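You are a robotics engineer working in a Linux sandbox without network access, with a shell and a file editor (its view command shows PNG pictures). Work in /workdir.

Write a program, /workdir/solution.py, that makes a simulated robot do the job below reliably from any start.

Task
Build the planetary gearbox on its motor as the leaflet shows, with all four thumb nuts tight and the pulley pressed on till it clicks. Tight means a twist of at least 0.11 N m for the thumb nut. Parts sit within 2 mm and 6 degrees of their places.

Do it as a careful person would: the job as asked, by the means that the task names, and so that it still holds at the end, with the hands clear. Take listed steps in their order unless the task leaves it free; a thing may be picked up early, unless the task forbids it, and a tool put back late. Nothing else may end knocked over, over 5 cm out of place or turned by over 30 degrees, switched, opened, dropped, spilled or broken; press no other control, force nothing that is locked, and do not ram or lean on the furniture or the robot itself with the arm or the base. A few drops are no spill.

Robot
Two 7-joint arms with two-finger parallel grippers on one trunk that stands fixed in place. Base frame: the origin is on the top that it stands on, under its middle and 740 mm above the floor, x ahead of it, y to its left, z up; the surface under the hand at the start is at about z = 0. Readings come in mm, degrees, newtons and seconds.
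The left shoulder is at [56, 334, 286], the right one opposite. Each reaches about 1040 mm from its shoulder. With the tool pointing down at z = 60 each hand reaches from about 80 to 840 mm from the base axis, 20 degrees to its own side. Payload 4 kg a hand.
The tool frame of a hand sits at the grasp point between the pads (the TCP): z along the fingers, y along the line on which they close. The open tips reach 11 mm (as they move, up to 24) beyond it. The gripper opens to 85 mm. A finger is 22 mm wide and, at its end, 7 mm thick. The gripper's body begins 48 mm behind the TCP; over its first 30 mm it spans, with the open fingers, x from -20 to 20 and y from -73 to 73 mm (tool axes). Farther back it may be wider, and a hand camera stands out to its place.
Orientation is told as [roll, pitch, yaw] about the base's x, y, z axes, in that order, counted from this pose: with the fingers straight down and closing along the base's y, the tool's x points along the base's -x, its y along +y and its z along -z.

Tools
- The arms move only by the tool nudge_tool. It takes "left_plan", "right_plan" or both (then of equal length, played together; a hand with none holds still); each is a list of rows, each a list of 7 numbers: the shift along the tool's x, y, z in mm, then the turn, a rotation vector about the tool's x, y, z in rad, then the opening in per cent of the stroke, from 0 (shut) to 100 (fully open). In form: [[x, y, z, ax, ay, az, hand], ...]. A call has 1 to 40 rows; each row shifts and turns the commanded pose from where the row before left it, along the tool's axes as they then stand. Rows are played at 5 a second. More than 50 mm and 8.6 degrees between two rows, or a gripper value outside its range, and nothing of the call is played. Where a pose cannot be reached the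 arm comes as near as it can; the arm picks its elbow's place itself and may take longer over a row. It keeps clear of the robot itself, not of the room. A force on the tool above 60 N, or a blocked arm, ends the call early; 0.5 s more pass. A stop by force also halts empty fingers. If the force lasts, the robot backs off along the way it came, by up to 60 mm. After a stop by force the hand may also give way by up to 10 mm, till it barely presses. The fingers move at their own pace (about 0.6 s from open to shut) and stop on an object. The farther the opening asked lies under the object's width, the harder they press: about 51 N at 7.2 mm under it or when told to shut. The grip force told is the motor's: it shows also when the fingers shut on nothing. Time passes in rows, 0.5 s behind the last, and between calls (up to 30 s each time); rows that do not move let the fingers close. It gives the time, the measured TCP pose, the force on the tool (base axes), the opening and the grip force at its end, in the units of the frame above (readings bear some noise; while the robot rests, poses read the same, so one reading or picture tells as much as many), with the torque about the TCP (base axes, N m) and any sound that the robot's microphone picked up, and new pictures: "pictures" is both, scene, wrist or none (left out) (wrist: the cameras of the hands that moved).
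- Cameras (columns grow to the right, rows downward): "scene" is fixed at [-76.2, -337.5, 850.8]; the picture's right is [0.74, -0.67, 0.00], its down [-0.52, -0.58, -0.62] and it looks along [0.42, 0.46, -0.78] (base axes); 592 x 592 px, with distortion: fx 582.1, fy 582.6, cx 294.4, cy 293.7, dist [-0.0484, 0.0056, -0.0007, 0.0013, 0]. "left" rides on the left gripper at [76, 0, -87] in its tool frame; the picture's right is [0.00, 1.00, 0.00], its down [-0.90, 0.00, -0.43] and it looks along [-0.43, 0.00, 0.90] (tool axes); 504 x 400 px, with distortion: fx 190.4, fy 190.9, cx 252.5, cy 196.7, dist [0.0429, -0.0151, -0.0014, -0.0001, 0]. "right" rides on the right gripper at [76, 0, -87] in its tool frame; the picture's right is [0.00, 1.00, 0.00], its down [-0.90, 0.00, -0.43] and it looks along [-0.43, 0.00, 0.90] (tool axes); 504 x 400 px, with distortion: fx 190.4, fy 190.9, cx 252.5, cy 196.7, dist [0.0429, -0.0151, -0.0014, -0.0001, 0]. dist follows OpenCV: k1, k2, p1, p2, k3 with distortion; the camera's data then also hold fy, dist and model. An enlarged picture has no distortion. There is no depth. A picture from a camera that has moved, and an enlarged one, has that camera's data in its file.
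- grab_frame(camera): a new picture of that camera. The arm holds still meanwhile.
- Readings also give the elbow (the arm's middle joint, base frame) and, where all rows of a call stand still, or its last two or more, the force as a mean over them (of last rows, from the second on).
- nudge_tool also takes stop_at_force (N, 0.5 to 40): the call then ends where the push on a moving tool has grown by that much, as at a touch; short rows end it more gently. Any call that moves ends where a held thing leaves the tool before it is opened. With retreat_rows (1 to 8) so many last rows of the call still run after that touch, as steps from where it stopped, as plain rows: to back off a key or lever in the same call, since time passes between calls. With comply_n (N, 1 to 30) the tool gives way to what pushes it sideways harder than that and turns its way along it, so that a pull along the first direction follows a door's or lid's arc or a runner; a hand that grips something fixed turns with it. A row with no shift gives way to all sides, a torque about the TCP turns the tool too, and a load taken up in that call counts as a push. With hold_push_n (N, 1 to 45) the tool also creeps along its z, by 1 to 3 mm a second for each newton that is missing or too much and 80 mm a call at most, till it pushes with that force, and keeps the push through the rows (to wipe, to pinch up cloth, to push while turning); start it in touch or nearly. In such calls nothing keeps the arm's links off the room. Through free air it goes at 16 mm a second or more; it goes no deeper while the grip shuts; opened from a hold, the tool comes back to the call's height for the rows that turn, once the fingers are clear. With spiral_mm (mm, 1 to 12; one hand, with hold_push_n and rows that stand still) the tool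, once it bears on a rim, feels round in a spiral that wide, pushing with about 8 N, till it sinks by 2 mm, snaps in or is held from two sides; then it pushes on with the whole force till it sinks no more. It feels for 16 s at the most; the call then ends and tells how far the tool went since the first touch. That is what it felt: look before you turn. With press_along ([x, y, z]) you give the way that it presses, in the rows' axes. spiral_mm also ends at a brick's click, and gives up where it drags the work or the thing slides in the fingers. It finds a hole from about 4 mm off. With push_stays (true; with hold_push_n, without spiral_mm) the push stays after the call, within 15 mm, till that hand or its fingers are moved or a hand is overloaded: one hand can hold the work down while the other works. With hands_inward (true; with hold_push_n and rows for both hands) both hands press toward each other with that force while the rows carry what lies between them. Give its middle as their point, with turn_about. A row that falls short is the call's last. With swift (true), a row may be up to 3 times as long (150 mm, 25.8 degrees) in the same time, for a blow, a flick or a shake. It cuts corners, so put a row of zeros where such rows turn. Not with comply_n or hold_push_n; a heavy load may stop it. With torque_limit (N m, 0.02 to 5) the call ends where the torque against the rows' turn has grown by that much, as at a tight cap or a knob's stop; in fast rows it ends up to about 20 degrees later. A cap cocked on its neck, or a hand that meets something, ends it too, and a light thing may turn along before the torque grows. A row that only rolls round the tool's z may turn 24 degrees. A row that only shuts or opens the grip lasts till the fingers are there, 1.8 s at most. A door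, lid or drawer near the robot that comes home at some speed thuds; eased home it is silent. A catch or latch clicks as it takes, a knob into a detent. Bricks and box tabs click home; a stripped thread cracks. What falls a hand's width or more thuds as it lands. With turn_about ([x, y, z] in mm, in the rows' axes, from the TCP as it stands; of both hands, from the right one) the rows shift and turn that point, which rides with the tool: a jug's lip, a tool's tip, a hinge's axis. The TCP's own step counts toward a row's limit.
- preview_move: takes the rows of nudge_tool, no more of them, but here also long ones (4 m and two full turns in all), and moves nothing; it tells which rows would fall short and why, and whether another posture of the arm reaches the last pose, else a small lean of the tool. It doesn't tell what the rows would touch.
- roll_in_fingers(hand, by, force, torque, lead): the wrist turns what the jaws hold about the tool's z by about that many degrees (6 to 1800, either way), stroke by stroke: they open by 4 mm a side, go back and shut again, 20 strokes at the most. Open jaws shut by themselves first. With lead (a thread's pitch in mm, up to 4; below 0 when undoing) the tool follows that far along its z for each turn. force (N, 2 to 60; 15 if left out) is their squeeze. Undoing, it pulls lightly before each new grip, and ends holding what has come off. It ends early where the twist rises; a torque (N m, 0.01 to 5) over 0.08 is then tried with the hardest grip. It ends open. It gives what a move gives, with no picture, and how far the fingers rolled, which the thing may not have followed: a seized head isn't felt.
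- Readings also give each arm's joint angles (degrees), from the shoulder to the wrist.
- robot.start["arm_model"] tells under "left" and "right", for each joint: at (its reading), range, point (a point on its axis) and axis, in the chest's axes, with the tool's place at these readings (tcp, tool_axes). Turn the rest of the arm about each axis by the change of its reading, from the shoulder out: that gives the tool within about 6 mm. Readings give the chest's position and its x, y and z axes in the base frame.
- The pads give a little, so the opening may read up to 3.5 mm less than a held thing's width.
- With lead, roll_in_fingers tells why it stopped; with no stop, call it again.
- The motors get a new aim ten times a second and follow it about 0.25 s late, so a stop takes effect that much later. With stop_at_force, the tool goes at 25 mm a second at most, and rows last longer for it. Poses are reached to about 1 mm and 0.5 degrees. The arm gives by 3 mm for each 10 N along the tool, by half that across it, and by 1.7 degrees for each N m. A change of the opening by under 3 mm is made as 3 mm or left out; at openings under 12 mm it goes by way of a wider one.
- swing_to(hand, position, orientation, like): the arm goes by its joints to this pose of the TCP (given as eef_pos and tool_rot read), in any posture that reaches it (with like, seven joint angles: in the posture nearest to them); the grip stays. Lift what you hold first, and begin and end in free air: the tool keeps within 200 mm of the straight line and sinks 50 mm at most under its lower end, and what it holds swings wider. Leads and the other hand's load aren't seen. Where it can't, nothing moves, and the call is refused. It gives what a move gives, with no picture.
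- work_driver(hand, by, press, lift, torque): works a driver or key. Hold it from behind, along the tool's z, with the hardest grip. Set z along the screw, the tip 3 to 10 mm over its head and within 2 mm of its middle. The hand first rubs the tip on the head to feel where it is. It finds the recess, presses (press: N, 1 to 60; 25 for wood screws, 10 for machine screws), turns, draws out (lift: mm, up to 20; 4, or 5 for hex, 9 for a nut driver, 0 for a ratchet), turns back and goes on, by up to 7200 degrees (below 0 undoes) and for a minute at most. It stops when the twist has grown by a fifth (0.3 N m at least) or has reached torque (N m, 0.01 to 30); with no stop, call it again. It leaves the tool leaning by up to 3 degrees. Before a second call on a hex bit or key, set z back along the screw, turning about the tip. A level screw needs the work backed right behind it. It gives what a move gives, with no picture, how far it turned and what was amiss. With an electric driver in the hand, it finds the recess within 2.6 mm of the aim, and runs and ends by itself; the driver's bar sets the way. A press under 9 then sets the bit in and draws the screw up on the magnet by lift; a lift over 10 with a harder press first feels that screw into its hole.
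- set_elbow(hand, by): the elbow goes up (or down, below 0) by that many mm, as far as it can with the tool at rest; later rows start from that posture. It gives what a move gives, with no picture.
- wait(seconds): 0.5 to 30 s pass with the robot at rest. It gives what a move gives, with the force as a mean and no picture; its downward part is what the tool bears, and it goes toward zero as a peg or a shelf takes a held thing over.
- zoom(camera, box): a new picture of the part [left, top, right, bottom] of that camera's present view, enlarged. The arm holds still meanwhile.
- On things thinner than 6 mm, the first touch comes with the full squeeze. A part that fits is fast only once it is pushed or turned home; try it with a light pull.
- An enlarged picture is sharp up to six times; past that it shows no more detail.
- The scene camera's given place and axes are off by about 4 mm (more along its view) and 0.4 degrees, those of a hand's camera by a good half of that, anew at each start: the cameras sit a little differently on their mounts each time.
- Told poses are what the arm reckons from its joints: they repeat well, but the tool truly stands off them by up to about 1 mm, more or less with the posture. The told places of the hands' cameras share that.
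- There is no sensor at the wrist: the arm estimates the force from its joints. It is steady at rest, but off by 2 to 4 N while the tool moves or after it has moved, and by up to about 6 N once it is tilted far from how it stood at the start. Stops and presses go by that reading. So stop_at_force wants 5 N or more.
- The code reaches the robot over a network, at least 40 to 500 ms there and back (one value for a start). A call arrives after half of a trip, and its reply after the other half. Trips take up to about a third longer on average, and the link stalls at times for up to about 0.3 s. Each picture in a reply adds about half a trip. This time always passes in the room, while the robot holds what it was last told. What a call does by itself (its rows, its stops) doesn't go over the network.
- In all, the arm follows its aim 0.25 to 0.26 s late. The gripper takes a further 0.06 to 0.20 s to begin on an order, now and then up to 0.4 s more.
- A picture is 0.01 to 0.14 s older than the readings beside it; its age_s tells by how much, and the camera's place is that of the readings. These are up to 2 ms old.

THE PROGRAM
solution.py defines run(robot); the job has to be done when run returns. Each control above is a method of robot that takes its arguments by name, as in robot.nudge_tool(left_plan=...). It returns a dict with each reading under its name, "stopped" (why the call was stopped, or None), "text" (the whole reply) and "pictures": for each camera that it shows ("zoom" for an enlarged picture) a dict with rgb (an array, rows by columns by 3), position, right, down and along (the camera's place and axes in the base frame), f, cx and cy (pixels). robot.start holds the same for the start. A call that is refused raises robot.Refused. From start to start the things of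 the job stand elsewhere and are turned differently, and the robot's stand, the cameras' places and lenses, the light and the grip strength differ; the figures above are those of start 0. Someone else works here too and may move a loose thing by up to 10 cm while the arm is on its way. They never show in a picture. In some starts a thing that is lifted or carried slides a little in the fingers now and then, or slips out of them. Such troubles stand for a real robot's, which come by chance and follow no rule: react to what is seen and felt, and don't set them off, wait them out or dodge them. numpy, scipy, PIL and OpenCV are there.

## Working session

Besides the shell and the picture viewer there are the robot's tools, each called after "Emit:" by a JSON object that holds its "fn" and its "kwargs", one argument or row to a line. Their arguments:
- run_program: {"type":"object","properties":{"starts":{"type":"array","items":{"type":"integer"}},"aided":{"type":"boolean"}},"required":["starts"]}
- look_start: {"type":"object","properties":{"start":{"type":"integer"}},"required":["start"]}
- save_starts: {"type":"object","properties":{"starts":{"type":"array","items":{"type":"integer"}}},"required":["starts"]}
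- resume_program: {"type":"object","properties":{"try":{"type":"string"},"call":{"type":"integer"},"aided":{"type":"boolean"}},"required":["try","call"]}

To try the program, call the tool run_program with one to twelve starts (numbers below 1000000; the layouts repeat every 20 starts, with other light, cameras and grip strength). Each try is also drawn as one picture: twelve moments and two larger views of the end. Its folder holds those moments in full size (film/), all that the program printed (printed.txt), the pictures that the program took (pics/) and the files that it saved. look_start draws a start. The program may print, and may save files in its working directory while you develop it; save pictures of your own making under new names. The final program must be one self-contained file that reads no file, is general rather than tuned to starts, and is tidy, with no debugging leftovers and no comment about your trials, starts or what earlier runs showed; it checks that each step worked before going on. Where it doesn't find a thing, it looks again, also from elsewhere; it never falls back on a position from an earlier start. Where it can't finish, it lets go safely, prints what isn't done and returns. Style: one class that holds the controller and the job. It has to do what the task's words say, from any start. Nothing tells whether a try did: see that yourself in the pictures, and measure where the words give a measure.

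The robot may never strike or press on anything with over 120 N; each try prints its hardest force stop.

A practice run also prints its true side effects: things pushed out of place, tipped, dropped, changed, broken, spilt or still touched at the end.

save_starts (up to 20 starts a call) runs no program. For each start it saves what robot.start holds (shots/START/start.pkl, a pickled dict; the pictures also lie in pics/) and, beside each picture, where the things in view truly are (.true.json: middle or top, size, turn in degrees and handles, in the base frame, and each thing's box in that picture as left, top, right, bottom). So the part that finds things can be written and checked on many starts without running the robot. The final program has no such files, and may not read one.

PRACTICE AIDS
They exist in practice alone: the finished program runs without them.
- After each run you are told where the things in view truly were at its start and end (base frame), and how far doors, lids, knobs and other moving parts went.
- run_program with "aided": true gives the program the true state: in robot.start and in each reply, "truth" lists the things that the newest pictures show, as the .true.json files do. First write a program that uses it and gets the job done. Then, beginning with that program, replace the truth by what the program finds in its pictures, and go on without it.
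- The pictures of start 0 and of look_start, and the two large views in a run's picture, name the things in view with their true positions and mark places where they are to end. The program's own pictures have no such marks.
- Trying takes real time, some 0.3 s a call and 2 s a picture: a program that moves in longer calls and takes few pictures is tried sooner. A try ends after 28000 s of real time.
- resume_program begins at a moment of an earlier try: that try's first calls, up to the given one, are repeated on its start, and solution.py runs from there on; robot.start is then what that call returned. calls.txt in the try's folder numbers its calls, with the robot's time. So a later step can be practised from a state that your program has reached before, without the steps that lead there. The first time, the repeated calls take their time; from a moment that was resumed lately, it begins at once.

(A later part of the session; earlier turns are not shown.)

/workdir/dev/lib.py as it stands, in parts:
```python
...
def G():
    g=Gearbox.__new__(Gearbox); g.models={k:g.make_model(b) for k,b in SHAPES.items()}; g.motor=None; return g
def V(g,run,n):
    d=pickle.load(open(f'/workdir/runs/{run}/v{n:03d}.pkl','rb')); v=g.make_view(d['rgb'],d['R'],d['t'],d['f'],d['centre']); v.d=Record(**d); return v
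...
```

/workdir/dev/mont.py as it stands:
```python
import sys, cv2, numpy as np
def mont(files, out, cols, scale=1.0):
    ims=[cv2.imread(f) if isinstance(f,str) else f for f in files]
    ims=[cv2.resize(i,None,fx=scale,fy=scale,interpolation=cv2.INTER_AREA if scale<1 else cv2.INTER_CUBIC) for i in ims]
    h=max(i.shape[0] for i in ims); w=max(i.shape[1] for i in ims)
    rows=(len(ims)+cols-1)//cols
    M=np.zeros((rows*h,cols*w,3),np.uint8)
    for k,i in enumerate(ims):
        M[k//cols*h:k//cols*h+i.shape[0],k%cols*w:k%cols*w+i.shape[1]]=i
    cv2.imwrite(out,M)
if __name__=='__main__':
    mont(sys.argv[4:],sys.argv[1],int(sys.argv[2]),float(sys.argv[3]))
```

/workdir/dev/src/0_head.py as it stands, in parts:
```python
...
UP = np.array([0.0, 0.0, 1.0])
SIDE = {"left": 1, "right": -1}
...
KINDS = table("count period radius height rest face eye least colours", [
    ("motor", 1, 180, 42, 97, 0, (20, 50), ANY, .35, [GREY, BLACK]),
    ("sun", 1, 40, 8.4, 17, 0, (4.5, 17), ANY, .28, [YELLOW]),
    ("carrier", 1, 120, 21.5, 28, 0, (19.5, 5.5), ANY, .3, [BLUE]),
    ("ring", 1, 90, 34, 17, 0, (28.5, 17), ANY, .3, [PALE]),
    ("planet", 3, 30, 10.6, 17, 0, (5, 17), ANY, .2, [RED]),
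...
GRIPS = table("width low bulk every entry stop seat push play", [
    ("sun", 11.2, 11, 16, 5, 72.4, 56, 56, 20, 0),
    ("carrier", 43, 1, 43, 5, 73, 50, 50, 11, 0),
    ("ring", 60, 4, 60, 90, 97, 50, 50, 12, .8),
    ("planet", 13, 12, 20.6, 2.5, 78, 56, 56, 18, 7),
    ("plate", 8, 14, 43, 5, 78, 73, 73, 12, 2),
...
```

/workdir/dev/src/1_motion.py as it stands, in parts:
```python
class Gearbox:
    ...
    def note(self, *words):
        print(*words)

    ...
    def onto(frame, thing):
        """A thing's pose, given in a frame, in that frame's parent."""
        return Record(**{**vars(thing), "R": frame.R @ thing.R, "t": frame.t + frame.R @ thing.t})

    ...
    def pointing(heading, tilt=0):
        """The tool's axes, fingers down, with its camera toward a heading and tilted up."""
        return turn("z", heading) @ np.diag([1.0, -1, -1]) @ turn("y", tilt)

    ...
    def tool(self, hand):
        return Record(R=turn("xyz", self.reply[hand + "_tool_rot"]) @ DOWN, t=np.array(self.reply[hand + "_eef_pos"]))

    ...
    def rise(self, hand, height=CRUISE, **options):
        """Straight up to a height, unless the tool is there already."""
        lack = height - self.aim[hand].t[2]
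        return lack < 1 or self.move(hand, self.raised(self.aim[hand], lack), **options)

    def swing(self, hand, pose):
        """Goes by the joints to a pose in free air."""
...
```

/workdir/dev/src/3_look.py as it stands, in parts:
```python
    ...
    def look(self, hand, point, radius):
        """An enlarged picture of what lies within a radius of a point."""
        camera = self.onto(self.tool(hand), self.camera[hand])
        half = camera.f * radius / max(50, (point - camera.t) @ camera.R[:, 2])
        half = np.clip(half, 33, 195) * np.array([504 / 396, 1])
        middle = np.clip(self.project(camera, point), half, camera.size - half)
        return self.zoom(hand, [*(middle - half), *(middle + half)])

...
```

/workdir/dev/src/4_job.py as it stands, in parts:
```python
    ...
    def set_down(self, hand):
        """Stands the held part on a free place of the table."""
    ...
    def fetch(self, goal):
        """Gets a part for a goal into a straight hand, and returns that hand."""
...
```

```bash
cd /workdir/dev; cat src/4_job.py; cat mk.py debug.py sum.sh lib.py
```

```text
    # ------------------------------------------------------------------ planning grips

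    def grip_pose(self, part, heading, tilt=0, offset=0):
        """The tool's pose that holds a part. A tilted hand takes it low, by its widest."""
        grip, R = GRIPS[part.kind], self.pointing(heading, tilt)
        width, low = self.grip_size(part.kind, tilt)
        along = offset - 11 * np.clip(tilt / 35, -1, 1)
        low += (11 - abs(along)) * np.sin(np.radians(abs(tilt)))
        return Record(R=R, t=part.t + low * UP - R @ [along, 0, self.tip(width)])

    @staticmethod
    def grip_size(name, tilt):
        grip = GRIPS[name]
        return (grip.bulk, 1.5) if tilt and name != "plate" else (grip.width, grip.low)

    def surroundings(self, hand, without=None):
        things = [thing for thing in self.loose if thing is not without] + self.fixed + self.assembly(hand)
        return np.r_[self.blocks(things), self.robot_blocks(hand)]

    def seat_costs(self, hand, goal, offset):
        """The cost of letting go of a part at its goal, for the tool's headings in steps of 2.5 degrees."""
        goal, grip = self.onto(self.assembly(hand)[0], goal), GRIPS[goal.kind]
        points, blocks = self.hand_points(grip.width + 3, grip.width), self.blocks(self.assembly(hand))
        if goal.kind in ("planet", "bearing", "nut"):
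            goal = self.raised(goal, 5)
        return np.array([self.cost(hand, self.grip_pose(goal, yaw_of(goal.R) + 2.5 * i, 0, offset), points, blocks)
                         for i in range(144)])

    def plan_grip(self, part, goal, barred):
        """The best way to take a part: so that it can be seated directly, or else just to move it."""
        grip, period = GRIPS[part.kind], KINDS[part.kind].period or 2.5
        offsets = (-2, 2) if part.kind == "planet" else (0,)
        seats = {(hand, offset): self.seat_costs(hand, goal, offset) for hand in SIDE for offset in offsets}
        easiest = min(costs.min() for costs in seats.values())
        plans = []

        def consider(hand, tilt, offset, every, direct):
            blocks, width = self.surroundings(hand, part), self.grip_size(part.kind, tilt)[0]
            points = self.hand_points(width + 10, width)
            for turned in np.arange(0, 360, every):
                if (hand, turned // 30, tilt) not in barred:
                    pose = self.grip_pose(part, yaw_of(part.R) + turned, tilt, offset)
                    ways = np.rint((turned + np.arange(0, 360, period)) / 2.5).astype(int) % 144
                    extra = seats[hand, offset][ways].min() - easiest if direct else 5 + abs(tilt) / 14
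                    plans.append(Record(hand=hand, turned=turned, tilt=tilt, offset=offset, direct=direct,
                                        cost=self.cost(hand, pose, points, blocks) + extra + (hand != self.working) / 2))

        for hand, offset in seats:
            consider(hand, 0, offset, grip.every, True)
        if part.t[2] < 20 and min((plan.cost for plan in plans), default=np.inf) > 6.5:
            for hand in SIDE:
                for tilt in range(-42, 43, 7):
                    consider(hand, tilt, 0, max(grip.every, 15), False)
        return min(plans, key=lambda plan: plan.cost)

    def plan_rest(self, hand):
        """The tool's pose that sets the held part down where a straight hand can take it again."""
        name, blocks = self.held.kind, self.surroundings(hand)
        spots = np.array([(x, y, 0.0) for x in range(160, 460, 15) for y in range(-330, 331, 15)])
        room = np.minimum(self.distance(spots, blocks), self.room[(spots[:, 0].astype(int) - MAP_X[0]) // MAP_CELL,
                                                                  (spots[:, 1].astype(int) - MAP_Y[0]) // MAP_CELL])
        from_feet = np.hypot(spots[:, 0] - 60, abs(spots[:, 1]) - 330)
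        merit = np.minimum(room - KINDS[name].radius, 55) - np.maximum(0, 290 - from_feet) \
            - np.maximum(0, 210 - np.hypot(*spots.T[:2])) - np.linalg.norm(spots - self.aim[hand].t * [1, 1, 0], axis=1) / 25
        width = self.reply[hand + "_width"]
        points, best = self.hand_points(width + 10, width), (np.inf, None)
        for spot in spots[np.argsort(-merit)[:40:5]]:
            for yaw in range(0, 360, 15):
                pose = self.carrying(Record(R=turn("z", yaw), t=spot))
                cost = self.cost(hand, pose, points, blocks)
                if cost < best[0] - .5:
                    best = cost, pose
        return best[1]

    def carrying(self, pose):
        """The tool's pose that brings the held part to a pose."""
        R = pose.R @ self.held.R.T
        return Record(R=R, t=pose.t - R @ self.held.t)

    # ------------------------------------------------------------------ taking parts

    def choose(self, name):
        """The likeliest loose part of a kind; looks over the table again if none is known."""
        for x, y in ((280, 220), (340, 150), (230, 150), (None, None)):
            parts = sorted((thing for thing in self.loose if thing.kind == name), key=lambda thing: -thing.merit)
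            if parts:
                left = KINDS[name].count - sum(part.kind == name for part in self.built)
                return max(parts[:left], key=lambda part: (part.t[2] > 20, part.merit))
            if x is None:
                raise RuntimeError(f"no {name} is to be seen")
            for hand in SIDE:
                if self.working:
                    self.park(self.working)
                self.survey(hand, x, y * SIDE[hand])
                self.park(hand)

    def take(self, part, plan):
        """Takes a part as planned and lifts it; tells whether it is in the hand."""
        hand, kind = plan.hand, KINDS[part.kind]
        width = self.grip_size(part.kind, plan.tilt)[0]

        def pose():
            return self.grip_pose(part, yaw_of(part.R) + plan.turned, plan.tilt, plan.offset)

        if not self.travel(hand, pose()):
            return None
        self.grip(hand, max(width + 10, 50))
        if not self.check(hand, part, 12):
            self.scan(hand, part.t)
            return False
        self.opening[hand] = width + 10
        if not self.move(hand, self.raised(pose(), kind.height + 14)):
            return None
        if not self.check(hand, part, 4):
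            self.rise(hand)
            self.scan(hand, part.t)
            return False
        self.move(hand, self.raised(pose(), kind.height + 4))
        arrived = self.move(hand, pose(), step=4, stop_at_force=10)
        self.note("take", part.kind, "off", (self.tool(hand).t - pose().t) @ pose().R)
        if not arrived and self.tool(hand).t[2] - pose().t[2] > 1.5:
            self.rise(hand)
            self.scan(hand, part.t)
            return None
        held = self.grip(hand, width - 7)
        self.note("grip", held, self.reply[hand + "_grip_force"])
        if not width - 4 < held < width + 2:
            self.grip(hand, width + 10)
            self.rise(hand)
            self.scan(hand, part.t)
            return False
        self.held = self.within(self.tool(hand), part)
        self.held.t, self.held.width = self.held.t * [1, 0, 1], held
        self.loose = [thing for thing in self.loose if thing is not part]
        self.move(hand, self.raised(self.aim[hand], 20), step=5)
        self.check_hold(hand)
        return True

    def set_down(self, hand):
        """Stands the held part on a free place of the table."""
        pose = self.plan_rest(hand)
        self.travel(hand, pose)
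        self.move(hand, self.raised(pose, 12))
        self.move(hand, self.raised(pose, -.5), step=2, stop_at_force=7)
        part = self.onto(self.tool(hand), self.held)
        self.held = None
        self.grip(hand, self.reply[hand + "_width"] + 12)
        self.loose.append(Record(kind=part.kind, R=turn("z", yaw_of(part.R)), t=part.t * [1, 1, 0], merit=1))
        self.move(hand, self.raised(self.aim[hand], 30), step=8)

    def fetch(self, goal):
        """Gets a part for a goal into a straight hand, and returns that hand."""
        barred = set()
        for _ in range(12):
            part = self.choose(goal.kind)
            plan = self.plan_grip(part, goal, barred)
            self.note("plan", part.kind, part.t, plan)
            if plan.cost > 200:
                break
            taken = self.take(part, plan)
            if taken is None:
                barred.add((plan.hand, plan.turned // 30, plan.tilt))
            elif taken and not plan.direct:
                self.set_down(plan.hand)
                barred = set()
            elif taken:
                return plan
        raise RuntimeError(f"the {goal.kind} cannot be taken")

    # ------------------------------------------------------------------ seating parts

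    def depth(self, hand):
        """How high the held part's underside is above the motor's."""
        return (self.onto(self.tool(hand), self.held).t - self.motor_for[hand].t)[2]

    def line_up(self, hand, place, height):
        """Brings the held part upright to a height over its place."""
        want = self.carrying(Record(R=place.R, t=np.r_[place.t[:2], self.motor_for[hand].t[2] + height]))
        self.move(hand, want, step=3, stop_at_force=15)
        self.note("   line", self.tool(hand).t - want.t, np.degrees(Rotation.from_matrix(self.tool(hand).R @ want.R.T).as_rotvec()))

    def bring(self, plan, goal):
        """Carries the held part over its goal; returns its place there."""
        hand, grip, period = plan.hand, GRIPS[goal.kind], KINDS[goal.kind].period or 2.5
        place = self.onto(self.motor_for[hand], goal)
        turns = np.arange(0, 360, period)
        seats = self.seat_costs(hand, goal, plan.offset)
        best = turns[seats[np.rint((plan.turned + turns) / 2.5).astype(int) % 144].argmin()]
        place.R = turn("z", best) @ place.R
        over = self.carrying(self.raised(place, grip.entry + 9 - goal.t[2]))
        self.note("seat cost", seats[int(round((plan.turned + best) / 2.5)) % 144], "heading", yaw_of(over.R @ DOWN) + 180)
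        self.travel(hand, over)
        self.move(hand, self.raised(over, 30))
        self.move(hand, over, step=5, stop_at_force=12)
        self.check_hold(hand)
        return place

    def insert(self, hand, place):
        """Feels the held part onto its place; tells whether it went on far enough to be let go."""
        grip, height = GRIPS[place.kind], GRIPS[place.kind].entry + 1
        for i, (x, y, spin) in enumerate(TRIES):
            trial = Record(R=turn("z", spin * grip.play) @ place.R, t=place.t + self.aim[hand].R @ [x, y, 0])
            self.line_up(hand, trial, height)
            self.move(hand, self.raised(self.aim[hand], grip.stop - 3 - height), step=2.5, stop_at_force=grip.push)
            depth = self.depth(hand)
            self.note("   lower", (x, y, spin), depth, self.reply[hand + "_contact_force"], self.reply["stopped"] and "stopped")
            if depth < min(grip.stop + 4, grip.entry - .8) or i > 1 and depth < grip.entry - 1.6:
                return True
            height = depth + 2.5
        return False

    def let_go(self, hand):
        """Opens the fingers a little, draws them off the gearbox and opens them wide."""
        held, self.held = self.held, None
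        if held:
            self.grip(hand, held.width + (3.5 if held.kind == "planet" else 6))
        for _ in range(2):
            self.rise(hand, 150, step=5, stop_at_force=15)
        self.grip(hand, 70)

    def press(self, hand, top, opening):
        """Pushes down on the gearbox's axis with the finger tips, firmly or till it clicks."""
        motor = self.motor_for[hand]
        self.grip(hand, opening)
        reach = motor.t[2] + self.tip(opening)
        pose = Record(R=self.pointing(yaw_of(self.aim[hand].R @ DOWN) + 180), t=np.r_[motor.t[:2], reach + top + 2])
        self.move(hand, pose, step=5, stop_at_force=10)
        idle = np.array(self.reply[hand + "_contact_force"])
        for _ in range(14):
            force = np.linalg.norm(self.reply[hand + "_contact_force"] - idle)
            self.note("   press", self.tool(hand).t[2] - reach, force, self.reply.get("heard"))
            if force > 50 or self.clicked:
                break
            self.move(hand, self.raised(self.aim[hand], -np.clip((54 - force) / 3.3, 1.5, 8)), step=1.5)
        self.let_go(hand)

    def roll(self, hand, by, torque):
        """Turns the nut between the fingers; tells how far, and whether the torque was reached."""
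        self.reply = self.robot.roll_in_fingers(hand=hand, by=by, force=15, torque=torque, lead=.8)
        self.aim[hand], self.opening[hand], self.held = self.tool(hand), self.reply[hand + "_width"], None
        self.note("   roll", self.reply["fingers rolled"], self.reply["strokes"], self.reply["stopped"], self.aim[hand].t, self.reply.get("heard"))
        return self.reply["fingers rolled"], "twist" in (self.reply["stopped"] or "")

    def screw(self, hand, place):
        """Runs the held nut down its stud and tightens it."""
        R = self.aim[hand].R
        for _ in range(3):
            if self.roll(hand, 1800, .13)[1]:
                break
        for _ in range(4):
            pose = self.grip_pose(place, yaw_of(R @ DOWN) + 180)
            self.rise(hand, 150)
            self.swing(hand, self.raised(pose, 32))
            self.move(hand, pose, step=5, stop_at_force=10)
            rolled, tight = self.roll(hand, 90, .2)
            if tight and rolled < 5:
                return True
        return False

    def place(self, goal):
        """One attempt to put a part on the gearbox; tells whether it ended over the gearbox."""
        try:
            plan = self.fetch(goal)
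            hand, place = plan.hand, self.bring(plan, goal)
            if not self.insert(hand, place):
                self.set_down(hand)
                return False
            if goal.kind == "nut":
                self.note("tight", self.screw(hand, place))
        except InterruptedError:
            hand = self.working
            spot = self.tool(hand).t
            self.note("LOST", goal.kind, spot)
            self.rise(hand, step=10)
            self.grip(hand, 85)
            self.scan(hand, spot)
            return np.linalg.norm((spot - self.motor.t)[:2]) < 45
        self.let_go(hand)
        return True

    def add(self, name, at=(0, 0), yaw=0):
        """Puts a part on the gearbox, again and again till it is seen to sit there."""
        goal = Record(kind=name, R=turn("z", yaw), t=np.r_[at, GRIPS[name].seat])
        for _ in range(6):
            self.clicked = False
            if not self.place(goal):
                continue
            hand = self.working
            part = self.inspect(hand, goal)
            self.note("inspect", name, part.t - goal.t, tilt_of(part.R), yaw_of(part.R), part.score)
            if part.score < .3:
                continue
            if name in ("bearing", "pulley") and part.t[2] < GRIPS[name].entry - .5:
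                self.press(hand, part.t[2] + KINDS[name].height + 1, 12.5 if name == "bearing" else 0)
                part = self.inspect(hand, goal)
                self.note("inspect", name, part.t - goal.t, tilt_of(part.R), yaw_of(part.R), part.score, self.clicked)
            if abs(part.t[2] - goal.t[2]) < 2.2 and tilt_of(part.R) < 4:
                self.built.append(Record(kind=name, R=turn("z", yaw_of(part.R)), t=np.r_[part.t[:2], goal.t[2]]))
                return self.built[-1]
            part = self.onto(self.motor_for[hand], part)
            self.loose.append(Record(kind=name, R=turn("z", yaw_of(part.R)), t=part.t, merit=2))
        raise RuntimeError(f"the {name} does not go to its place")

    def build(self):
        self.find_motor()
        for hand in SIDE:
            self.calibrate(hand)
        self.add("sun")
        carrier = self.add("carrier")
        phase = self.tooth_phase(self.add("ring"))
        for k in range(3):
            self.measure(carrier)
            angle = yaw_of(carrier.R) + 120 * k
            self.add("planet", carrier.t[:2] + polar(15.75, angle), angle + ((phase - angle) * 33 + 180) / 12)
        self.measure(carrier)
        self.add("plate", carrier.t[:2], yaw_of(carrier.R))
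        self.add("cover")
        self.add("bearing")
        for stud in STUDS:
            self.add("nut", stud)
        self.add("pulley")
        self.park(self.working)


def run(robot):
    Gearbox(robot).build()
"""mk.py final | debug [extra.py] [state.pkl]"""
import sys,glob,base64,zlib
s=''.join(open(f).read() for f in sorted(glob.glob('/workdir/dev/src/*.py')))
if sys.argv[1]!='final':
    s+=open('/workdir/dev/debug.py').read()
    for a in sys.argv[2:]:
        s+=f"\nSTATE={base64.b64encode(zlib.compress(open(a,'rb').read()))!r}\n" if a.endswith('.pkl') else open(a).read()
compile(s,'solution.py','exec'); open('/workdir/solution.py','w').write(s); print(len(s.splitlines()),'lines')


# ---- development wrapper (not part of the final program)
import pickle, traceback, time, os, base64, zlib
np.set_printoptions(precision=2, suppress=True, linewidth=250)
TRUE={'sun gear':'sun','planet carrier':'carrier','ring gear':'ring','planet gear':'planet','output plate':'plate','gearbox cover':'cover','output bearing':'bearing','thumb nut':'nut','belt pulley':'pulley'}
class Spy:
    def __init__(s, robot, log):
        s.r=robot; s.log=log; s.n=0; s.truth=None; s.Refused=robot.Refused; s.start=robot.start
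    def __getattr__(s, name):
        f=getattr(s.r,name)
        def call(**k):
            try: o=f(**k)
            except s.Refused as e:
                s.log.write(f'      REFUSED {name} {str(e)[:400]}\n'); raise
            s.n+=1
            if 'truth' in o and name=='zoom': s.truth=o['truth']
            h=k.get('hand') or k.get('camera') or ('left' if 'left_plan' in k else 'right')
            opts={a:b for a,b in k.items() if a not in('left_plan','right_plan','hand','camera','position','orientation','like','box')}
            if h+'_eef_pos' in o:
                s.log.write(f"      #{s.n} t{o['t']:.0f} {name[:5]} {h[0]} {o[h+'_eef_pos']} {o[h+'_tool_rot']} F{o[h+'_contact_force']} w{o[h+'_width']}/{o[h+'_grip_force']:.0f} J{np.round(o[h+'_joint angles']).astype(int).tolist()} {opts or ''} {o['stopped'] or ''} {o.get('heard') or ''}\n")
            s.text.write(f'#{s.n} {name} {k}\n{o.get("text")}\n')
            s.log.flush()
            return o
        return call
class Debug(Gearbox):
    def __init__(s, robot):
        s.log=open('log.txt','w'); spy=Spy(robot,s.log); spy.text=open('text.txt','w'); s.pics=0; s.lastview=None
        if STATE:
            st=pickle.loads(zlib.decompress(base64.b64decode(STATE))); spy.n=st.pop('n')
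            s.robot,s.reply=spy,robot.start
            s.models={name: s.make_model(b) for name,b in SHAPES.items()}
            s.__dict__.update(st)
        else: super().__init__(spy)
    def note(s,*w):
        s.log.write(' '.join(f'{x:.2f}' if isinstance(x,(float,np.floating)) else str(x) for x in w)+'\n'); s.log.flush()
    def save(s,tag=''):
        st={k:v for k,v in s.__dict__.items() if k not in('robot','reply','models','log','lastview','view')}; st['n']=s.robot.n
        pickle.dump(st,open(f'state_{s.robot.n}.pkl','wb')); s.note('== state',s.robot.n,tag)
    def zoom(s,hand,box):
        v=super().zoom(hand,box); s.pics+=1; v.n=s.robot.n; v.im=None; s.lastview=v
        pickle.dump(dict(rgb=v.rgb,R=v.R,t=v.t,f=v.f,centre=v.centre,told=v.told,tool=s.tool(hand),fingers=s.fingers(hand),held=s.held,truth=s.robot.truth,motor=s.motor_for.get(hand),built=s.built),open(f'v{v.n:03d}.pkl','wb'))
        cv2.imwrite(f'v{v.n:03d}.jpg',v.rgb[:,:,::-1])
        return v
    def refine(s,view,thing,others=(),**k):
        fit=super().refine(view,thing,others,**k)
        if hasattr(view,'n'):
            if view.im is None: view.im={}
            view.im[fit.kind]=s.edges(view,fit,others)[1]
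            im=(255*(view.rgb[:,:,::-1]/255.)**.7).astype(np.uint8).copy()
            for px in view.im.values():
                for u in px: cv2.circle(im,tuple(np.rint(u).astype(int)),0,(255,255,0),-1)
            cv2.putText(im,f'{view.n} '+' '.join(view.im),(4,16),0,.5,(255,255,255),1)
            cv2.imwrite(f'v{view.n:03d}.jpg',im,[cv2.IMWRITE_JPEG_QUALITY,92])
        return fit
    def true(s,kind,t):
        c=[x for x in s.robot.truth or [] if TRUE.get(x['name'])==kind]
        if c:
            x=min(c,key=lambda x:np.linalg.norm(np.array(x['centre'][:2])-t[:2])); s.note('      true',kind,x['centre'],'yaw',x['yaw'],'tilt',x['tilt'],x['foot_top_z'])
    def calibrate(s,hand):
        vs=super().calibrate(hand); e=s.camera[hand].error; m=s.motor_for[hand]
        s.note('cal',hand,e[:3],np.degrees(e[3:]),'motor',m.t,yaw_of(m.R),'res',[((f:=s.refine(v,m,v.others)).t-m.t).round(2).tolist()+[round(float(f.score),2)] for v in vs])
    def find_motor(s):
        super().find_motor(); s.note('found',' '.join(f'{t.kind}{t.t[:2].round().astype(int).tolist()}{t.merit:.2f}' for t in s.loose))
    def check(s,hand,part,reach):
        o=super().check(hand,part,reach); s.true(part.kind,part.t); return o
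    def inspect(s,hand,goal,*a,**k):
        o=super().inspect(hand,goal,*a,**k); s.true(goal.kind,s.onto(s.motor_for[hand],goal).t); return o
    def check_hold(s,hand):
        o=super().check_hold(hand); T=s.tool(hand); p=s.onto(T,s.held)
        c=[x for x in s.robot.truth or [] if TRUE.get(x['name'])==p.kind]
        if c:
            x=min(c,key=lambda x:np.linalg.norm(np.array(x['centre'])-p.t)); s.note('      true in hand',(np.array(x['centre'])-p.t-p.R[:,2]*KINDS[p.kind].height/2)@T.R,'tilt',x['tilt'],'yaw',wrap(x['yaw']+90-yaw_of(p.R),KINDS[p.kind].period or 360),'w',s.reply[hand+'_width'])
        return o
    def add(s,name,*a,**k):
        s.save(name); return super().add(name,*a,**k)
STATE=None
def run(robot):
    g=Debug(robot)
    try: main(g)
    except Exception: g.note(traceback.format_exc()); print(traceback.format_exc().splitlines()[-1])
    g.save('end')
def main(g): g.build()
#!/bin/bash
# short summary of a run's logs
for d in /workdir/runs/$1_start*; do echo -n "${d##*start}: "; grep -v '^      #' $d/log.txt | awk '
/== state/{printf " %s", substr($4,1,4) "@" $3} /^   lower/{printf " %.0f%s", $5, ($NF=="stopped"?"s":"")}
/^inspect/{s=substr($0,index($0,"[")+1); gsub(/\]/," ",s); split(s,a," "); printf "(%.1f/%.2f)", a[3], a[6]}
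/^plan/{printf ($0 ~ /direct=False/ ? "T" : "")} /^LOST/{printf " LOST"} /^   roll/{printf " r%d", $2} /^tight False/{printf " NOTTIGHT"} /Error/{printf " %s", $0}
END{print ""}'; done
import glob,time,sys,pickle
exec(''.join(open(f).read() for f in sorted(glob.glob('/workdir/dev/src/*.py'))))
from mont import mont
np.set_printoptions(precision=2,suppress=True,linewidth=200)
def G():
    g=Gearbox.__new__(Gearbox); g.models={k:g.make_model(b) for k,b in SHAPES.items()}; g.motor=None; return g
def V(g,run,n):
    d=pickle.load(open(f'/workdir/runs/{run}/v{n:03d}.pkl','rb')); v=g.make_view(d['rgb'],d['R'],d['t'],d['f'],d['centre']); v.d=Record(**d); return v
def draw(g,v,things,others=(),k=1):
    im=cv2.resize((255*(v.rgb[:,:,::-1]/255.)**.6).astype(np.uint8),None,fx=k,fy=k,interpolation=cv2.INTER_CUBIC)
    for t in things:
        for u in g.edges(v,t,others)[1]: cv2.circle(im,tuple(np.rint((u+.5)*k-.5).astype(int)),0 if k<2 else 1,(255,255,0),-1)
    return im
```

```bash
cd /workdir/runs; ls | tr '\n' ' ' | cut -c1-1500; echo; for f in 01[5-9]*/log.txt 020*/log.txt; do grep -B3 '^LOST' $f | grep -v '^--' | cut -c1-150 | awk -v f=${f%/*} '/^LOST/{print f, $0, "|", substr(p,7,60), "|", substr(pp,7,50)} {pp=p; p=$0}'; done; cd ../dev; ./sum.sh 020 | cut -c1-700
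```

```text
002_start4 003_start13 004_start13 005_start13 006_start13 007_start0 007_start11 007_start14 007_start16 007_start17 007_start18 007_start2 007_start4 007_start5 007_start6 007_start8 007_start9 008_start1 009_start1 010_start1 011_start1 012_start1 013_start1 014_start1 015_start1 016_start0 016_start2 016_start3 016_start4 016_start5 016_start6 016_start7 016_start8 017_start0 018_start7 019_start0 020_start0 020_start10 020_start2 020_start3 020_start4 020_start6 020_start7 020_start9 

020_start2 LOST planet [310.3  24.1 113.1] | #175 t288 nudge l [310.3, 24.1, 113.1] [-0.3, -0.3, 140.8] F | er (0, 0, 0) 73.81 [0.1, -0.8, -0.9] stopped
020_start2 LOST planet [306.5  24.8 105.7] | #189 t310 nudge r [306.5, 24.8, 105.7] [0.1, -0.1, -33.1] F[ | 2.80 24.20
020_start3 LOST planet [319.4  15.7 168. ] | #176 t307 nudge l [319.4, 15.7, 168.0] [0.0, 0.0, 122.0] F[- | ost 2.86 heading 307.53
020_start4 LOST planet [395.   31.6  62.5] | #162 t304 nudge l [395.0, 31.6, 62.5] [0.0, 0.0, 134.3] F[0. | ost 5.05 heading 15.33
020_start4 LOST nut [ 289.  -140.9  107.7] | #371 t828 nudge l [289.0, -140.9, 107.7] [0.0, 0.2, 114.9] F | ost 0.04 heading 262.41
020_start6 LOST sun [ 339.1 -220.4  190.3] | #51 t129 swing r [339.1, -220.4, 190.3] [0.1, 0.0, 179.1] F[ | #50 t127 nudge r [359.8, -275.1, 191.2] [0.0, -0.1
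020_start9 LOST ring [401.3 315.6  39.6] | #107 t252 nudge l [401.3, 315.6, 39.6] [0.0, -13.4, -150.0]  | #106 t250 swing l [401.0, 315.2, 189.8] [-0.3, -13
0:  sun@38 56(0.3/0.72) carr@60T 50s(0.5/0.73) ring@100 50(0.6/0.64) plan@124T 56(1.7/0.65) plan@164 56(1.1/0.70) plan@188T 56(-0.2/0.59) plat@229 73(0.3/0.77) cove@251 67(-0.7/0.67) bear@273 101 100 100(21.3/0.59)(1.5/0.71) nut@312T 94 r920 r900 r322 r2(1.2/0.73) nut@358 95 r930 r900 r322 r41 r90 r2(1.1/0.78) nut@394 95 r950 r900 r295 r90 r47 r1(0.9/0.75) nut@431 95 r940 r900 r321 r2(1.2/0.75) pull@459 105s 105s 93(1.3/0.76)(0.3/0.72) end@494
10:  sun@38 56(2.2/0.70) carr@60T 50(-0.4/0.74) ring@100 50(0.0/0.64) plan@125 56(1.7/0.71) plan@148 67s 67s 58(0.9/0.69) plan@186 67s 67s 67s(0.8/0.67) plat@214 73(-0.0/0.79) cove@236 67(-0.7/0.75) bear@258 100 101 100(19.0/0.72)(0.9/0.76) nut@296 95 r890 r900 r380 r1(0.3/0.72) nut@324T 95 r940 r900 r297 r34 r1(1.0/0.73) nut@374T 95 r970 r900 r297 r90 r2(0.9/0.81) nut@423 95 r990 r900 r270 r2(1.1/0.79) pull@451 93(2.1/0.64)(0.7/0.70) end@483
2:  sun@38 56(0.2/0.68) carr@61 50(-0.3/0.76) ring@83 50(0.4/0.67) plan@107 56(0.5/0.68) plan@130 71s 71s 70s(17.7/0.54) 74s LOST(3.8/0.63) LOST(-0.8/0.72) plan@194T 56(0.3/0.66) plat@234 73(0.3/0.83) cove@256 67(-0.5/0.76) bear@278 100 100(21.4/0.66)(-0.7/0.73) nut@317 95s r930 r900 r322 r11 r90 r90 r90 NOTTIGHT(0.6/0.75) nut@358T 95s r940 r900 r295 r90 r90 r90 r2(0.9/0.74) nut@415 95s r940 r900 r322 r2(0.8/0.73) nut@444 95s r930 r900 r322 r63 r90 r58 r63 NOTTIGHT(0.9/0.74) pull@484 93(1.2/0.76)(0.2/0.73) end@515
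3:  sun@38T 56(0.9/0.69) carr@77 50(-0.3/0.68) ring@100T 50(0.2/0.63) plan@141 56(1.1/0.67) plan@164 LOST 56(0.0/0.64) plan@201 73s 73s 74s(-2.5/0.38)     raise RuntimeError(f"the {goal.kind} cannot be taken") RuntimeError: the planet cannot be taken end@415
4:  sun@38TT 56(0.4/0.73) carr@85 50(0.4/0.75) ring@108T 53s(0.6/0.64) plan@150 LOST 56(0.7/0.75) plan@188 56(0.2/0.73) plan@211T 56(0.1/0.74) plat@252 73(-0.1/0.85) cove@274 67(-0.7/0.79) bear@296 100 99(19.2/0.85)(-0.4/0.91) nut@331 95 r900 r900 r476 r1(0.9/0.78) nut@359 LOST 95 r910 r900 r322 r2(1.1/0.80) nut@401 95s r960 r900 r303 r60 r2(1.1/0.77) nut@433 95 r940 r900 r321 r11 r1(1.2/0.82) pull@465 93(1.8/0.72)(0.3/0.80) end@497
6:  sun@38 LOST(-1.4/0.24)     raise RuntimeError(f"no {name} is to be seen") RuntimeError: no sun is to be seen end@87
7:  sun@38 56(0.6/0.64) carr@60 50(0.1/0.73) ring@82T 50(0.2/0.66) plan@123 56(1.0/0.69) plan@146 56(-0.9/0.64) plan@170 56(0.6/0.62) plat@193 73(-0.0/0.74) cove@215T 67(-0.6/0.76) bear@255 101 101 100(18.4/0.74)(0.3/0.80) nut@293 95 r940 r900 r322 r2(1.1/0.68) nut@321 95s r950 r900 r296 r2(0.8/0.69) nut@349 95 r940 r900 r328 r90 r2(1.0/0.61) nut@382 95 r930 r890 r329 r17 r2(1.4/0.74) pull@414 104s 105s 93(1.5/0.82)(0.4/0.84) end@451
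9:  sun@48 56(0.0/0.67) carr@71 51s(-0.3/0.74) ring@93T LOST 50(-0.1/0.64) plan@133 56(1.2/0.68) plan@156 71s 72s 71s(8.0/0.66) 71s 72s 71s(16.2/0.59) 76s 73s 72s(0.4/0.58) plan@235 56(0.7/0.66) plat@258 73(-0.2/0.76) cove@280 67s(-1.4/0.76) bear@302 99(19.1/0.57)(-0.7/0.75) nut@336 95s r1010 r900 r245 r2(1.1/0.75) nut@364 95s r920 r900 r322 r2(0.9/0.72) nut@392 95s r940 r900 r322 r90 r2(1.1/0.74) nut@425 95s r970 r890 r296 r2(0.7/0.76) pull@453 104s 106s 92(2.2/0.69)(0.7/0.76) end@489
```

```bash
cd /workdir; ls; ls runs/020_start3 | grep -v '^v[0-9]' | head -40; ls shots | head -30; cat dev/x1.py | head -30
```

```text
dev
pics
runs
shots
solution.py
start0
calls.txt
film
film.png
log.txt
pics
printed.txt
solution.py
state_100.pkl
state_141.pkl
state_164.pkl
state_201.pkl
state_38.pkl
state_415.pkl
state_77.pkl
text.txt
0
1
10
11
12
13
14
15
16
17
18
19
2
3
4
5
6
7
8
9
def main(g):
    h='right'; base=Record(R=g.pointing(45),t=np.r_[320.,60,150]); g.travel(h,base); rng=np.random.default_rng(0)
    for i in range(8):
        p=Record(R=base.R,t=base.t+np.r_[rng.uniform(-1,1,2),-8*(i%4)])
        g.move(h,p,step=3,**({'stop_at_force':15} if i<4 else {})); out=[g.tool(h).t-p.t]
        v=g.look(h,np.r_[320.,60,50],40); c=g.camera[h]; R=v.told.R@c.R.T; out.append(v.told.t-R@c.t-p.t)
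        for s in (.5,1):
            g.reply=g.robot.wait(seconds=s); out.append(g.tool(h).t-p.t)
        v=g.look(h,np.r_[320.,60,50],40); R=v.told.R@c.R.T; out.append(v.told.t-R@c.t-p.t)
        g.note('e',*out)
    g.note(g.camera[h].t)
```

```bash
cd /workdir/runs/020_start6; grep -v '^      #' log.txt | sed -n '8,22p' | cut -c1-200; ls v05*.jpg v06*.jpg; cd /workdir/dev; python - <<'E'
import pickle
d=pickle.load(open('/workdir/runs/020_start6/v055.pkl','rb')) if __import__('os').path.exists('/workdir/runs/020_start6/v055.pkl') else None
import glob
f=sorted(glob.glob('/workdir/runs/020_start6/v05*.pkl'))[-1]
d=pickle.load(open(f,'rb'))
for t in d['truth']: print({k:v for k,v in t.items() if k not in('box',)})
E
cat mont.py
```

```text
check sun [ 359.86 -274.87    0.01] 36.73 0.69 1.00 spill 0.25
      true sun [360.0, -275.0, 9.0] yaw -85.00 tilt 0 [0.0, 17.0]
take sun off [-0.26  0.06 -0.35]
grip 11.20 37.60
hold sun moved [-1.06 -0.01 -0.01] tilt 0.10 spin -1.08 0.70 | free [-0.81  0.1  -0.62] 0.86 0.72
      true in hand [0.67 0.46 0.21] tilt 0 yaw 9.35 w 11.20
seat cost 1.14 heading 16.29
LOST sun [ 339.1 -220.4  190.3]
   fits [(54.8, 0.24), (54.6, 0.24), (67.0, 0.18), (67.5, 0.19)]
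      true sun [317.0, -237.0, 12.0] yaw -150.00 tilt 90 [1.0, 23.0]
inspect sun [-0.17 -0.09 -1.4 ] 0.69 0.67 0.24
Traceback (most recent call last):
  File "solution.py", line 1241, in run
    try: main(g)
         ~~~~^^^
v053.jpg
v054.jpg
v057.jpg
v058.jpg
v059.jpg
v060.jpg
v063.jpg
v064.jpg
v065.jpg
v066.jpg
v069.jpg
{'name': 'sun gear', 'centre': [317.0, -237.0, 12.0], 'size': [16.0, 16.0, 17.0], 'yaw': -150.0, 'tilt': 90, 'foot_top_z': [1.0, 23.0]}
{'name': 'planet carrier', 'centre': [187.0, 44.0, 14.0], 'size': [43.0, 43.0, 28.0], 'yaw': -100.0, 'tilt': 0, 'foot_top_z': [0.0, 28.0]}
{'name': 'ring gear', 'centre': [261.0, -108.0, 9.0], 'size': [60.0, 60.0, 17.0], 'yaw': 91.0, 'tilt': 0, 'foot_top_z': [0.0, 17.0]}
{'name': 'planet gear', 'centre': [320.0, -61.0, 9.0], 'size': [21.0, 21.0, 17.0], 'yaw': 80.0, 'tilt': 0, 'foot_top_z': [0.0, 17.0]}
{'name': 'planet gear', 'centre': [240.0, -205.0, 9.0], 'size': [21.0, 21.0, 17.0], 'yaw': 152.0, 'tilt': 0, 'foot_top_z': [0.0, 17.0]}
{'name': 'planet gear', 'centre': [397.0, 108.0, 9.0], 'size': [21.0, 21.0, 17.0], 'yaw': 41.0, 'tilt': 0, 'foot_top_z': [0.0, 17.0]}
{'name': 'output plate', 'centre': [209.0, 168.0, 17.0], 'size': [43.0, 43.0, 33.0], 'yaw': -98.0, 'tilt': 0, 'foot_top_z': [0.0, 33.0]}
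{'name': 'gearbox cover', 'centre': [238.0, -402.0, 12.0], 'size': [60.0, 60.0, 23.0], 'yaw': -40.0, 'tilt': 0, 'foot_top_z': [0.0, 23.0]}
{'name': 'output bearing', 'centre': [310.0, -315.0, 15.0], 'size': [24.0, 24.0, 7.0], 'yaw': -90.0, 'tilt': 0, 'foot_top_z': [11.0, 18.0]}
{'name': 'thumb nut', 'centre': [432.0, -255.0, 7.0], 'size': [20.0, 20.0, 13.0], 'yaw': -140.0, 'tilt': 0, 'foot_top_z': [0.0, 13.0]}
{'name': 'thumb nut', 'centre': [373.0, -441.0, 7.0], 'size': [20.0, 20.0, 13.0], 'yaw': -123.0, 'tilt': 0, 'foot_top_z': [0.0, 13.0]}
{'name': 'thumb nut', 'centre': [314.0, 0.0, 7.0], 'size': [20.0, 20.0, 13.0], 'yaw': -171.0, 'tilt': 0, 'foot_top_z': [0.0, 13.0]}
{'name': 'thumb nut', 'centre': [159.0, -269.0, 7.0], 'size': [20.0, 20.0, 13.0], 'yaw': 102.0, 'tilt': 0, 'foot_top_z': [0.0, 13.0]}
import sys, cv2, numpy as np
def mont(files, out, cols, scale=1.0):
    ims=[cv2.imread(f) if isinstance(f,str) else f for f in files]
    ims=[cv2.resize(i,None,fx=scale,fy=scale,interpolation=cv2.INTER_AREA if scale<1 else cv2.INTER_CUBIC) for i in ims]
    h=max(i.shape[0] for i in ims); w=max(i.shape[1] for i in ims)
    rows=(len(ims)+cols-1)//cols
    M=np.zeros((rows*h,cols*w,3),np.uint8)
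    for k,i in enumerate(ims):
        M[k//cols*h:k//cols*h+i.shape[0],k%cols*w:k%cols*w+i.shape[1]]=i
    cv2.imwrite(out,M)
if __name__=='__main__':
    mont(sys.argv[4:],sys.argv[1],int(sys.argv[2]),float(sys.argv[3]))
```

```bash
cd /workdir/dev; python mont.py m.png 2 1.0 ../runs/020_start6/v053.jpg ../runs/020_start6/v054.jpg; python -c "
import cv2; print(cv2.imread('m.png').shape)"; grep -n 'def \|^class' /dev/null; ls ../runs/020_start3/v2*.jpg | head -8 | xargs -n1 basename | tr '\n' ' '
```

```text
(396, 1008, 3)
v200.jpg v201.jpg v205.jpg v207.jpg v209.jpg v212.jpg v213.jpg v214.jpg 
```

View /workdir/dev/m.png

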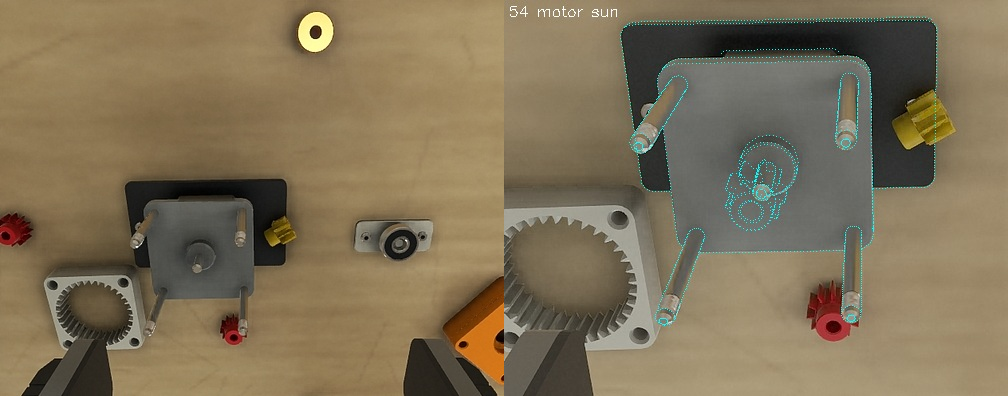

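```bash
cd /workdir/dev; cat > x2.py <<'E'
def main(g):
    for name in ('sun','planet','nut','pulley','bearing','carrier','plate','ring','cover'):
        goal=Record(kind=name,R=np.eye(3),t=np.r_[0,0,GRIPS[name].seat])
        plan=g.fetch(goal); h=plan.hand; o='left' if h=='right' else 'right'; s=SIDE[h]
        g.rise(h)
        pose=Record(R=g.pointing(-90*s,80),t=np.r_[450.,40*s,300])
        g.note(name,h,g.swing(h,pose))
        p=g.onto(g.tool(h),g.held); c=p.t+p.R[:,2]*5
        for tag,tilt,d in (('below',105,130),('side',25,135)):
            R=g.pointing(90*s,tilt); cam=g.camera[o]; 
            t=c-d*(R@cam.R)[:,2]-R@cam.t
            if tag=='side': t=t+UP*10
            ok=g.swing(o,Record(R=R,t=t))
            v=g.look(o,c,max(22,KINDS[name].radius+8))
            pickle.dump(dict(part=p,n=v.n),open(f'{name}_{tag}.pkl','wb')); g.note(name,tag,ok,v.n)
        g.swing(o,Record(R=g.pointing(0), t=np.array([170.0, 320 * SIDE[o], 450])))
        g.set_down(h)
E
sed -i 's/pointing(-90\*s,80)/pointing(-90*s,80)/' x2.py; python mk.py debug x2.py ../runs/020_start7/state_38.pkl; sed -n '38p' ../runs/020_start7/calls.txt | cut -c1-200
```

```text
1263 lines
38 100.7 s zoom
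```

Emit:
{"fn": "resume_program", "kwargs": {
  "try": "020_start7",
  "call": 38,
  "aided": true
}}

```text
start 7: the program ran to its end; ended at 524 s after 241 calls; force stops 0; side effects: none; picture: runs/021_start7/film.png
truly, at the start (base frame, mm): sun gear middle [483.0, -19.0, 9.0], turned 169.0 degrees; planet carrier middle [409.0, 47.0, 14.0], turned 142.0 degrees; ring gear middle [231.0, 168.0, 9.0], turned -101.0 degrees; planet gear middle [187.0, -149.0, 9.0], turned -61.0 degrees; planet gear middle [296.0, 40.0, 9.0], turned 66.0 degrees; planet gear middle [476.0, 161.0, 9.0], turned -4.0 degrees; output plate middle [215.0, 28.0, 17.0], turned 145.0 degrees; gearbox cover middle [160.0, -274.0, 12.0], turned 116.0 degrees; output bearing middle [310.0, -165.0, 15.0], turned -90.0 degrees; thumb nut middle [245.0, -146.0, 7.0], turned -101.0 degrees; thumb nut middle [245.0, -63.0, 7.0], turned 134.0 degrees; thumb nut middle [356.0, -218.0, 7.0], turned -3.0 degrees; thumb nut middle [455.0, -111.0, 7.0], turned 142.0 degrees; belt pulley middle [369.0, -346.0, 9.0], turned -119.0 degrees; leaflet middle [616.0, -1.0, 133.0], turned -90.0 degrees
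truly, at the end (base frame, mm): sun gear middle [446.0, -30.0, 9.0], turned 161.0 degrees; planet carrier middle [446.0, 59.0, 14.0], turned 30.0 degrees; ring gear middle [221.0, 75.0, 9.0], turned -180.0 degrees; planet gear middle [187.0, -149.0, 9.0], turned -61.0 degrees; planet gear middle [431.0, -180.0, 9.0], turned 60.0 degrees; planet gear middle [476.0, 161.0, 9.0], turned -4.0 degrees; output plate middle [340.0, 90.0, 17.0], turned 151.0 degrees; gearbox cover middle [326.0, 211.0, 12.0], turned 90.0 degrees; output bearing middle [446.0, -269.0, 4.0], turned -90.0 degrees; thumb nut middle [245.0, -146.0, 7.0], turned -101.0 degrees; thumb nut middle [245.0, -63.0, 7.0], turned 134.0 degrees; thumb nut middle [370.0, -240.0, 7.0], turned -3.0 degrees; thumb nut middle [455.0, -111.0, 7.0], turned 142.0 degrees; belt pulley middle [371.0, -330.0, 9.0], turned -119.0 degrees; leaflet middle [616.0, -1.0, 133.0], turned -90.0 degrees
```

```bash
cd /workdir/runs/021_start7; grep -E 'below|side|Error' log.txt | tr '\n' ';'; cd /workdir/dev; python - <<'E'
from lib import *
g=G(); ims=[]
for name in ('sun','planet','nut','pulley','bearing','plate'):
    for tag in('below','side'):
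        d=pickle.load(open(f'../runs/021_start7/{name}_{tag}.pkl','rb')); v=V(g,'021_start7',d['n'])
        ims.append((255*(v.rgb[:,:,::-1]/255.)**.6).astype(np.uint8))
mont(ims,'m.png',4,.9)
E
```

```text
sun below False 52;sun side True 54;planet below False 74;planet side True 76;nut below False 95;nut side False 96;pulley below False 115;pulley side False 116;bearing below False 135;bearing side False 136;carrier below False 156;carrier side True 158;plate below False 177;plate side True 179;ring below False 215;ring side False 216;cover below False 252;cover side False 253;
```

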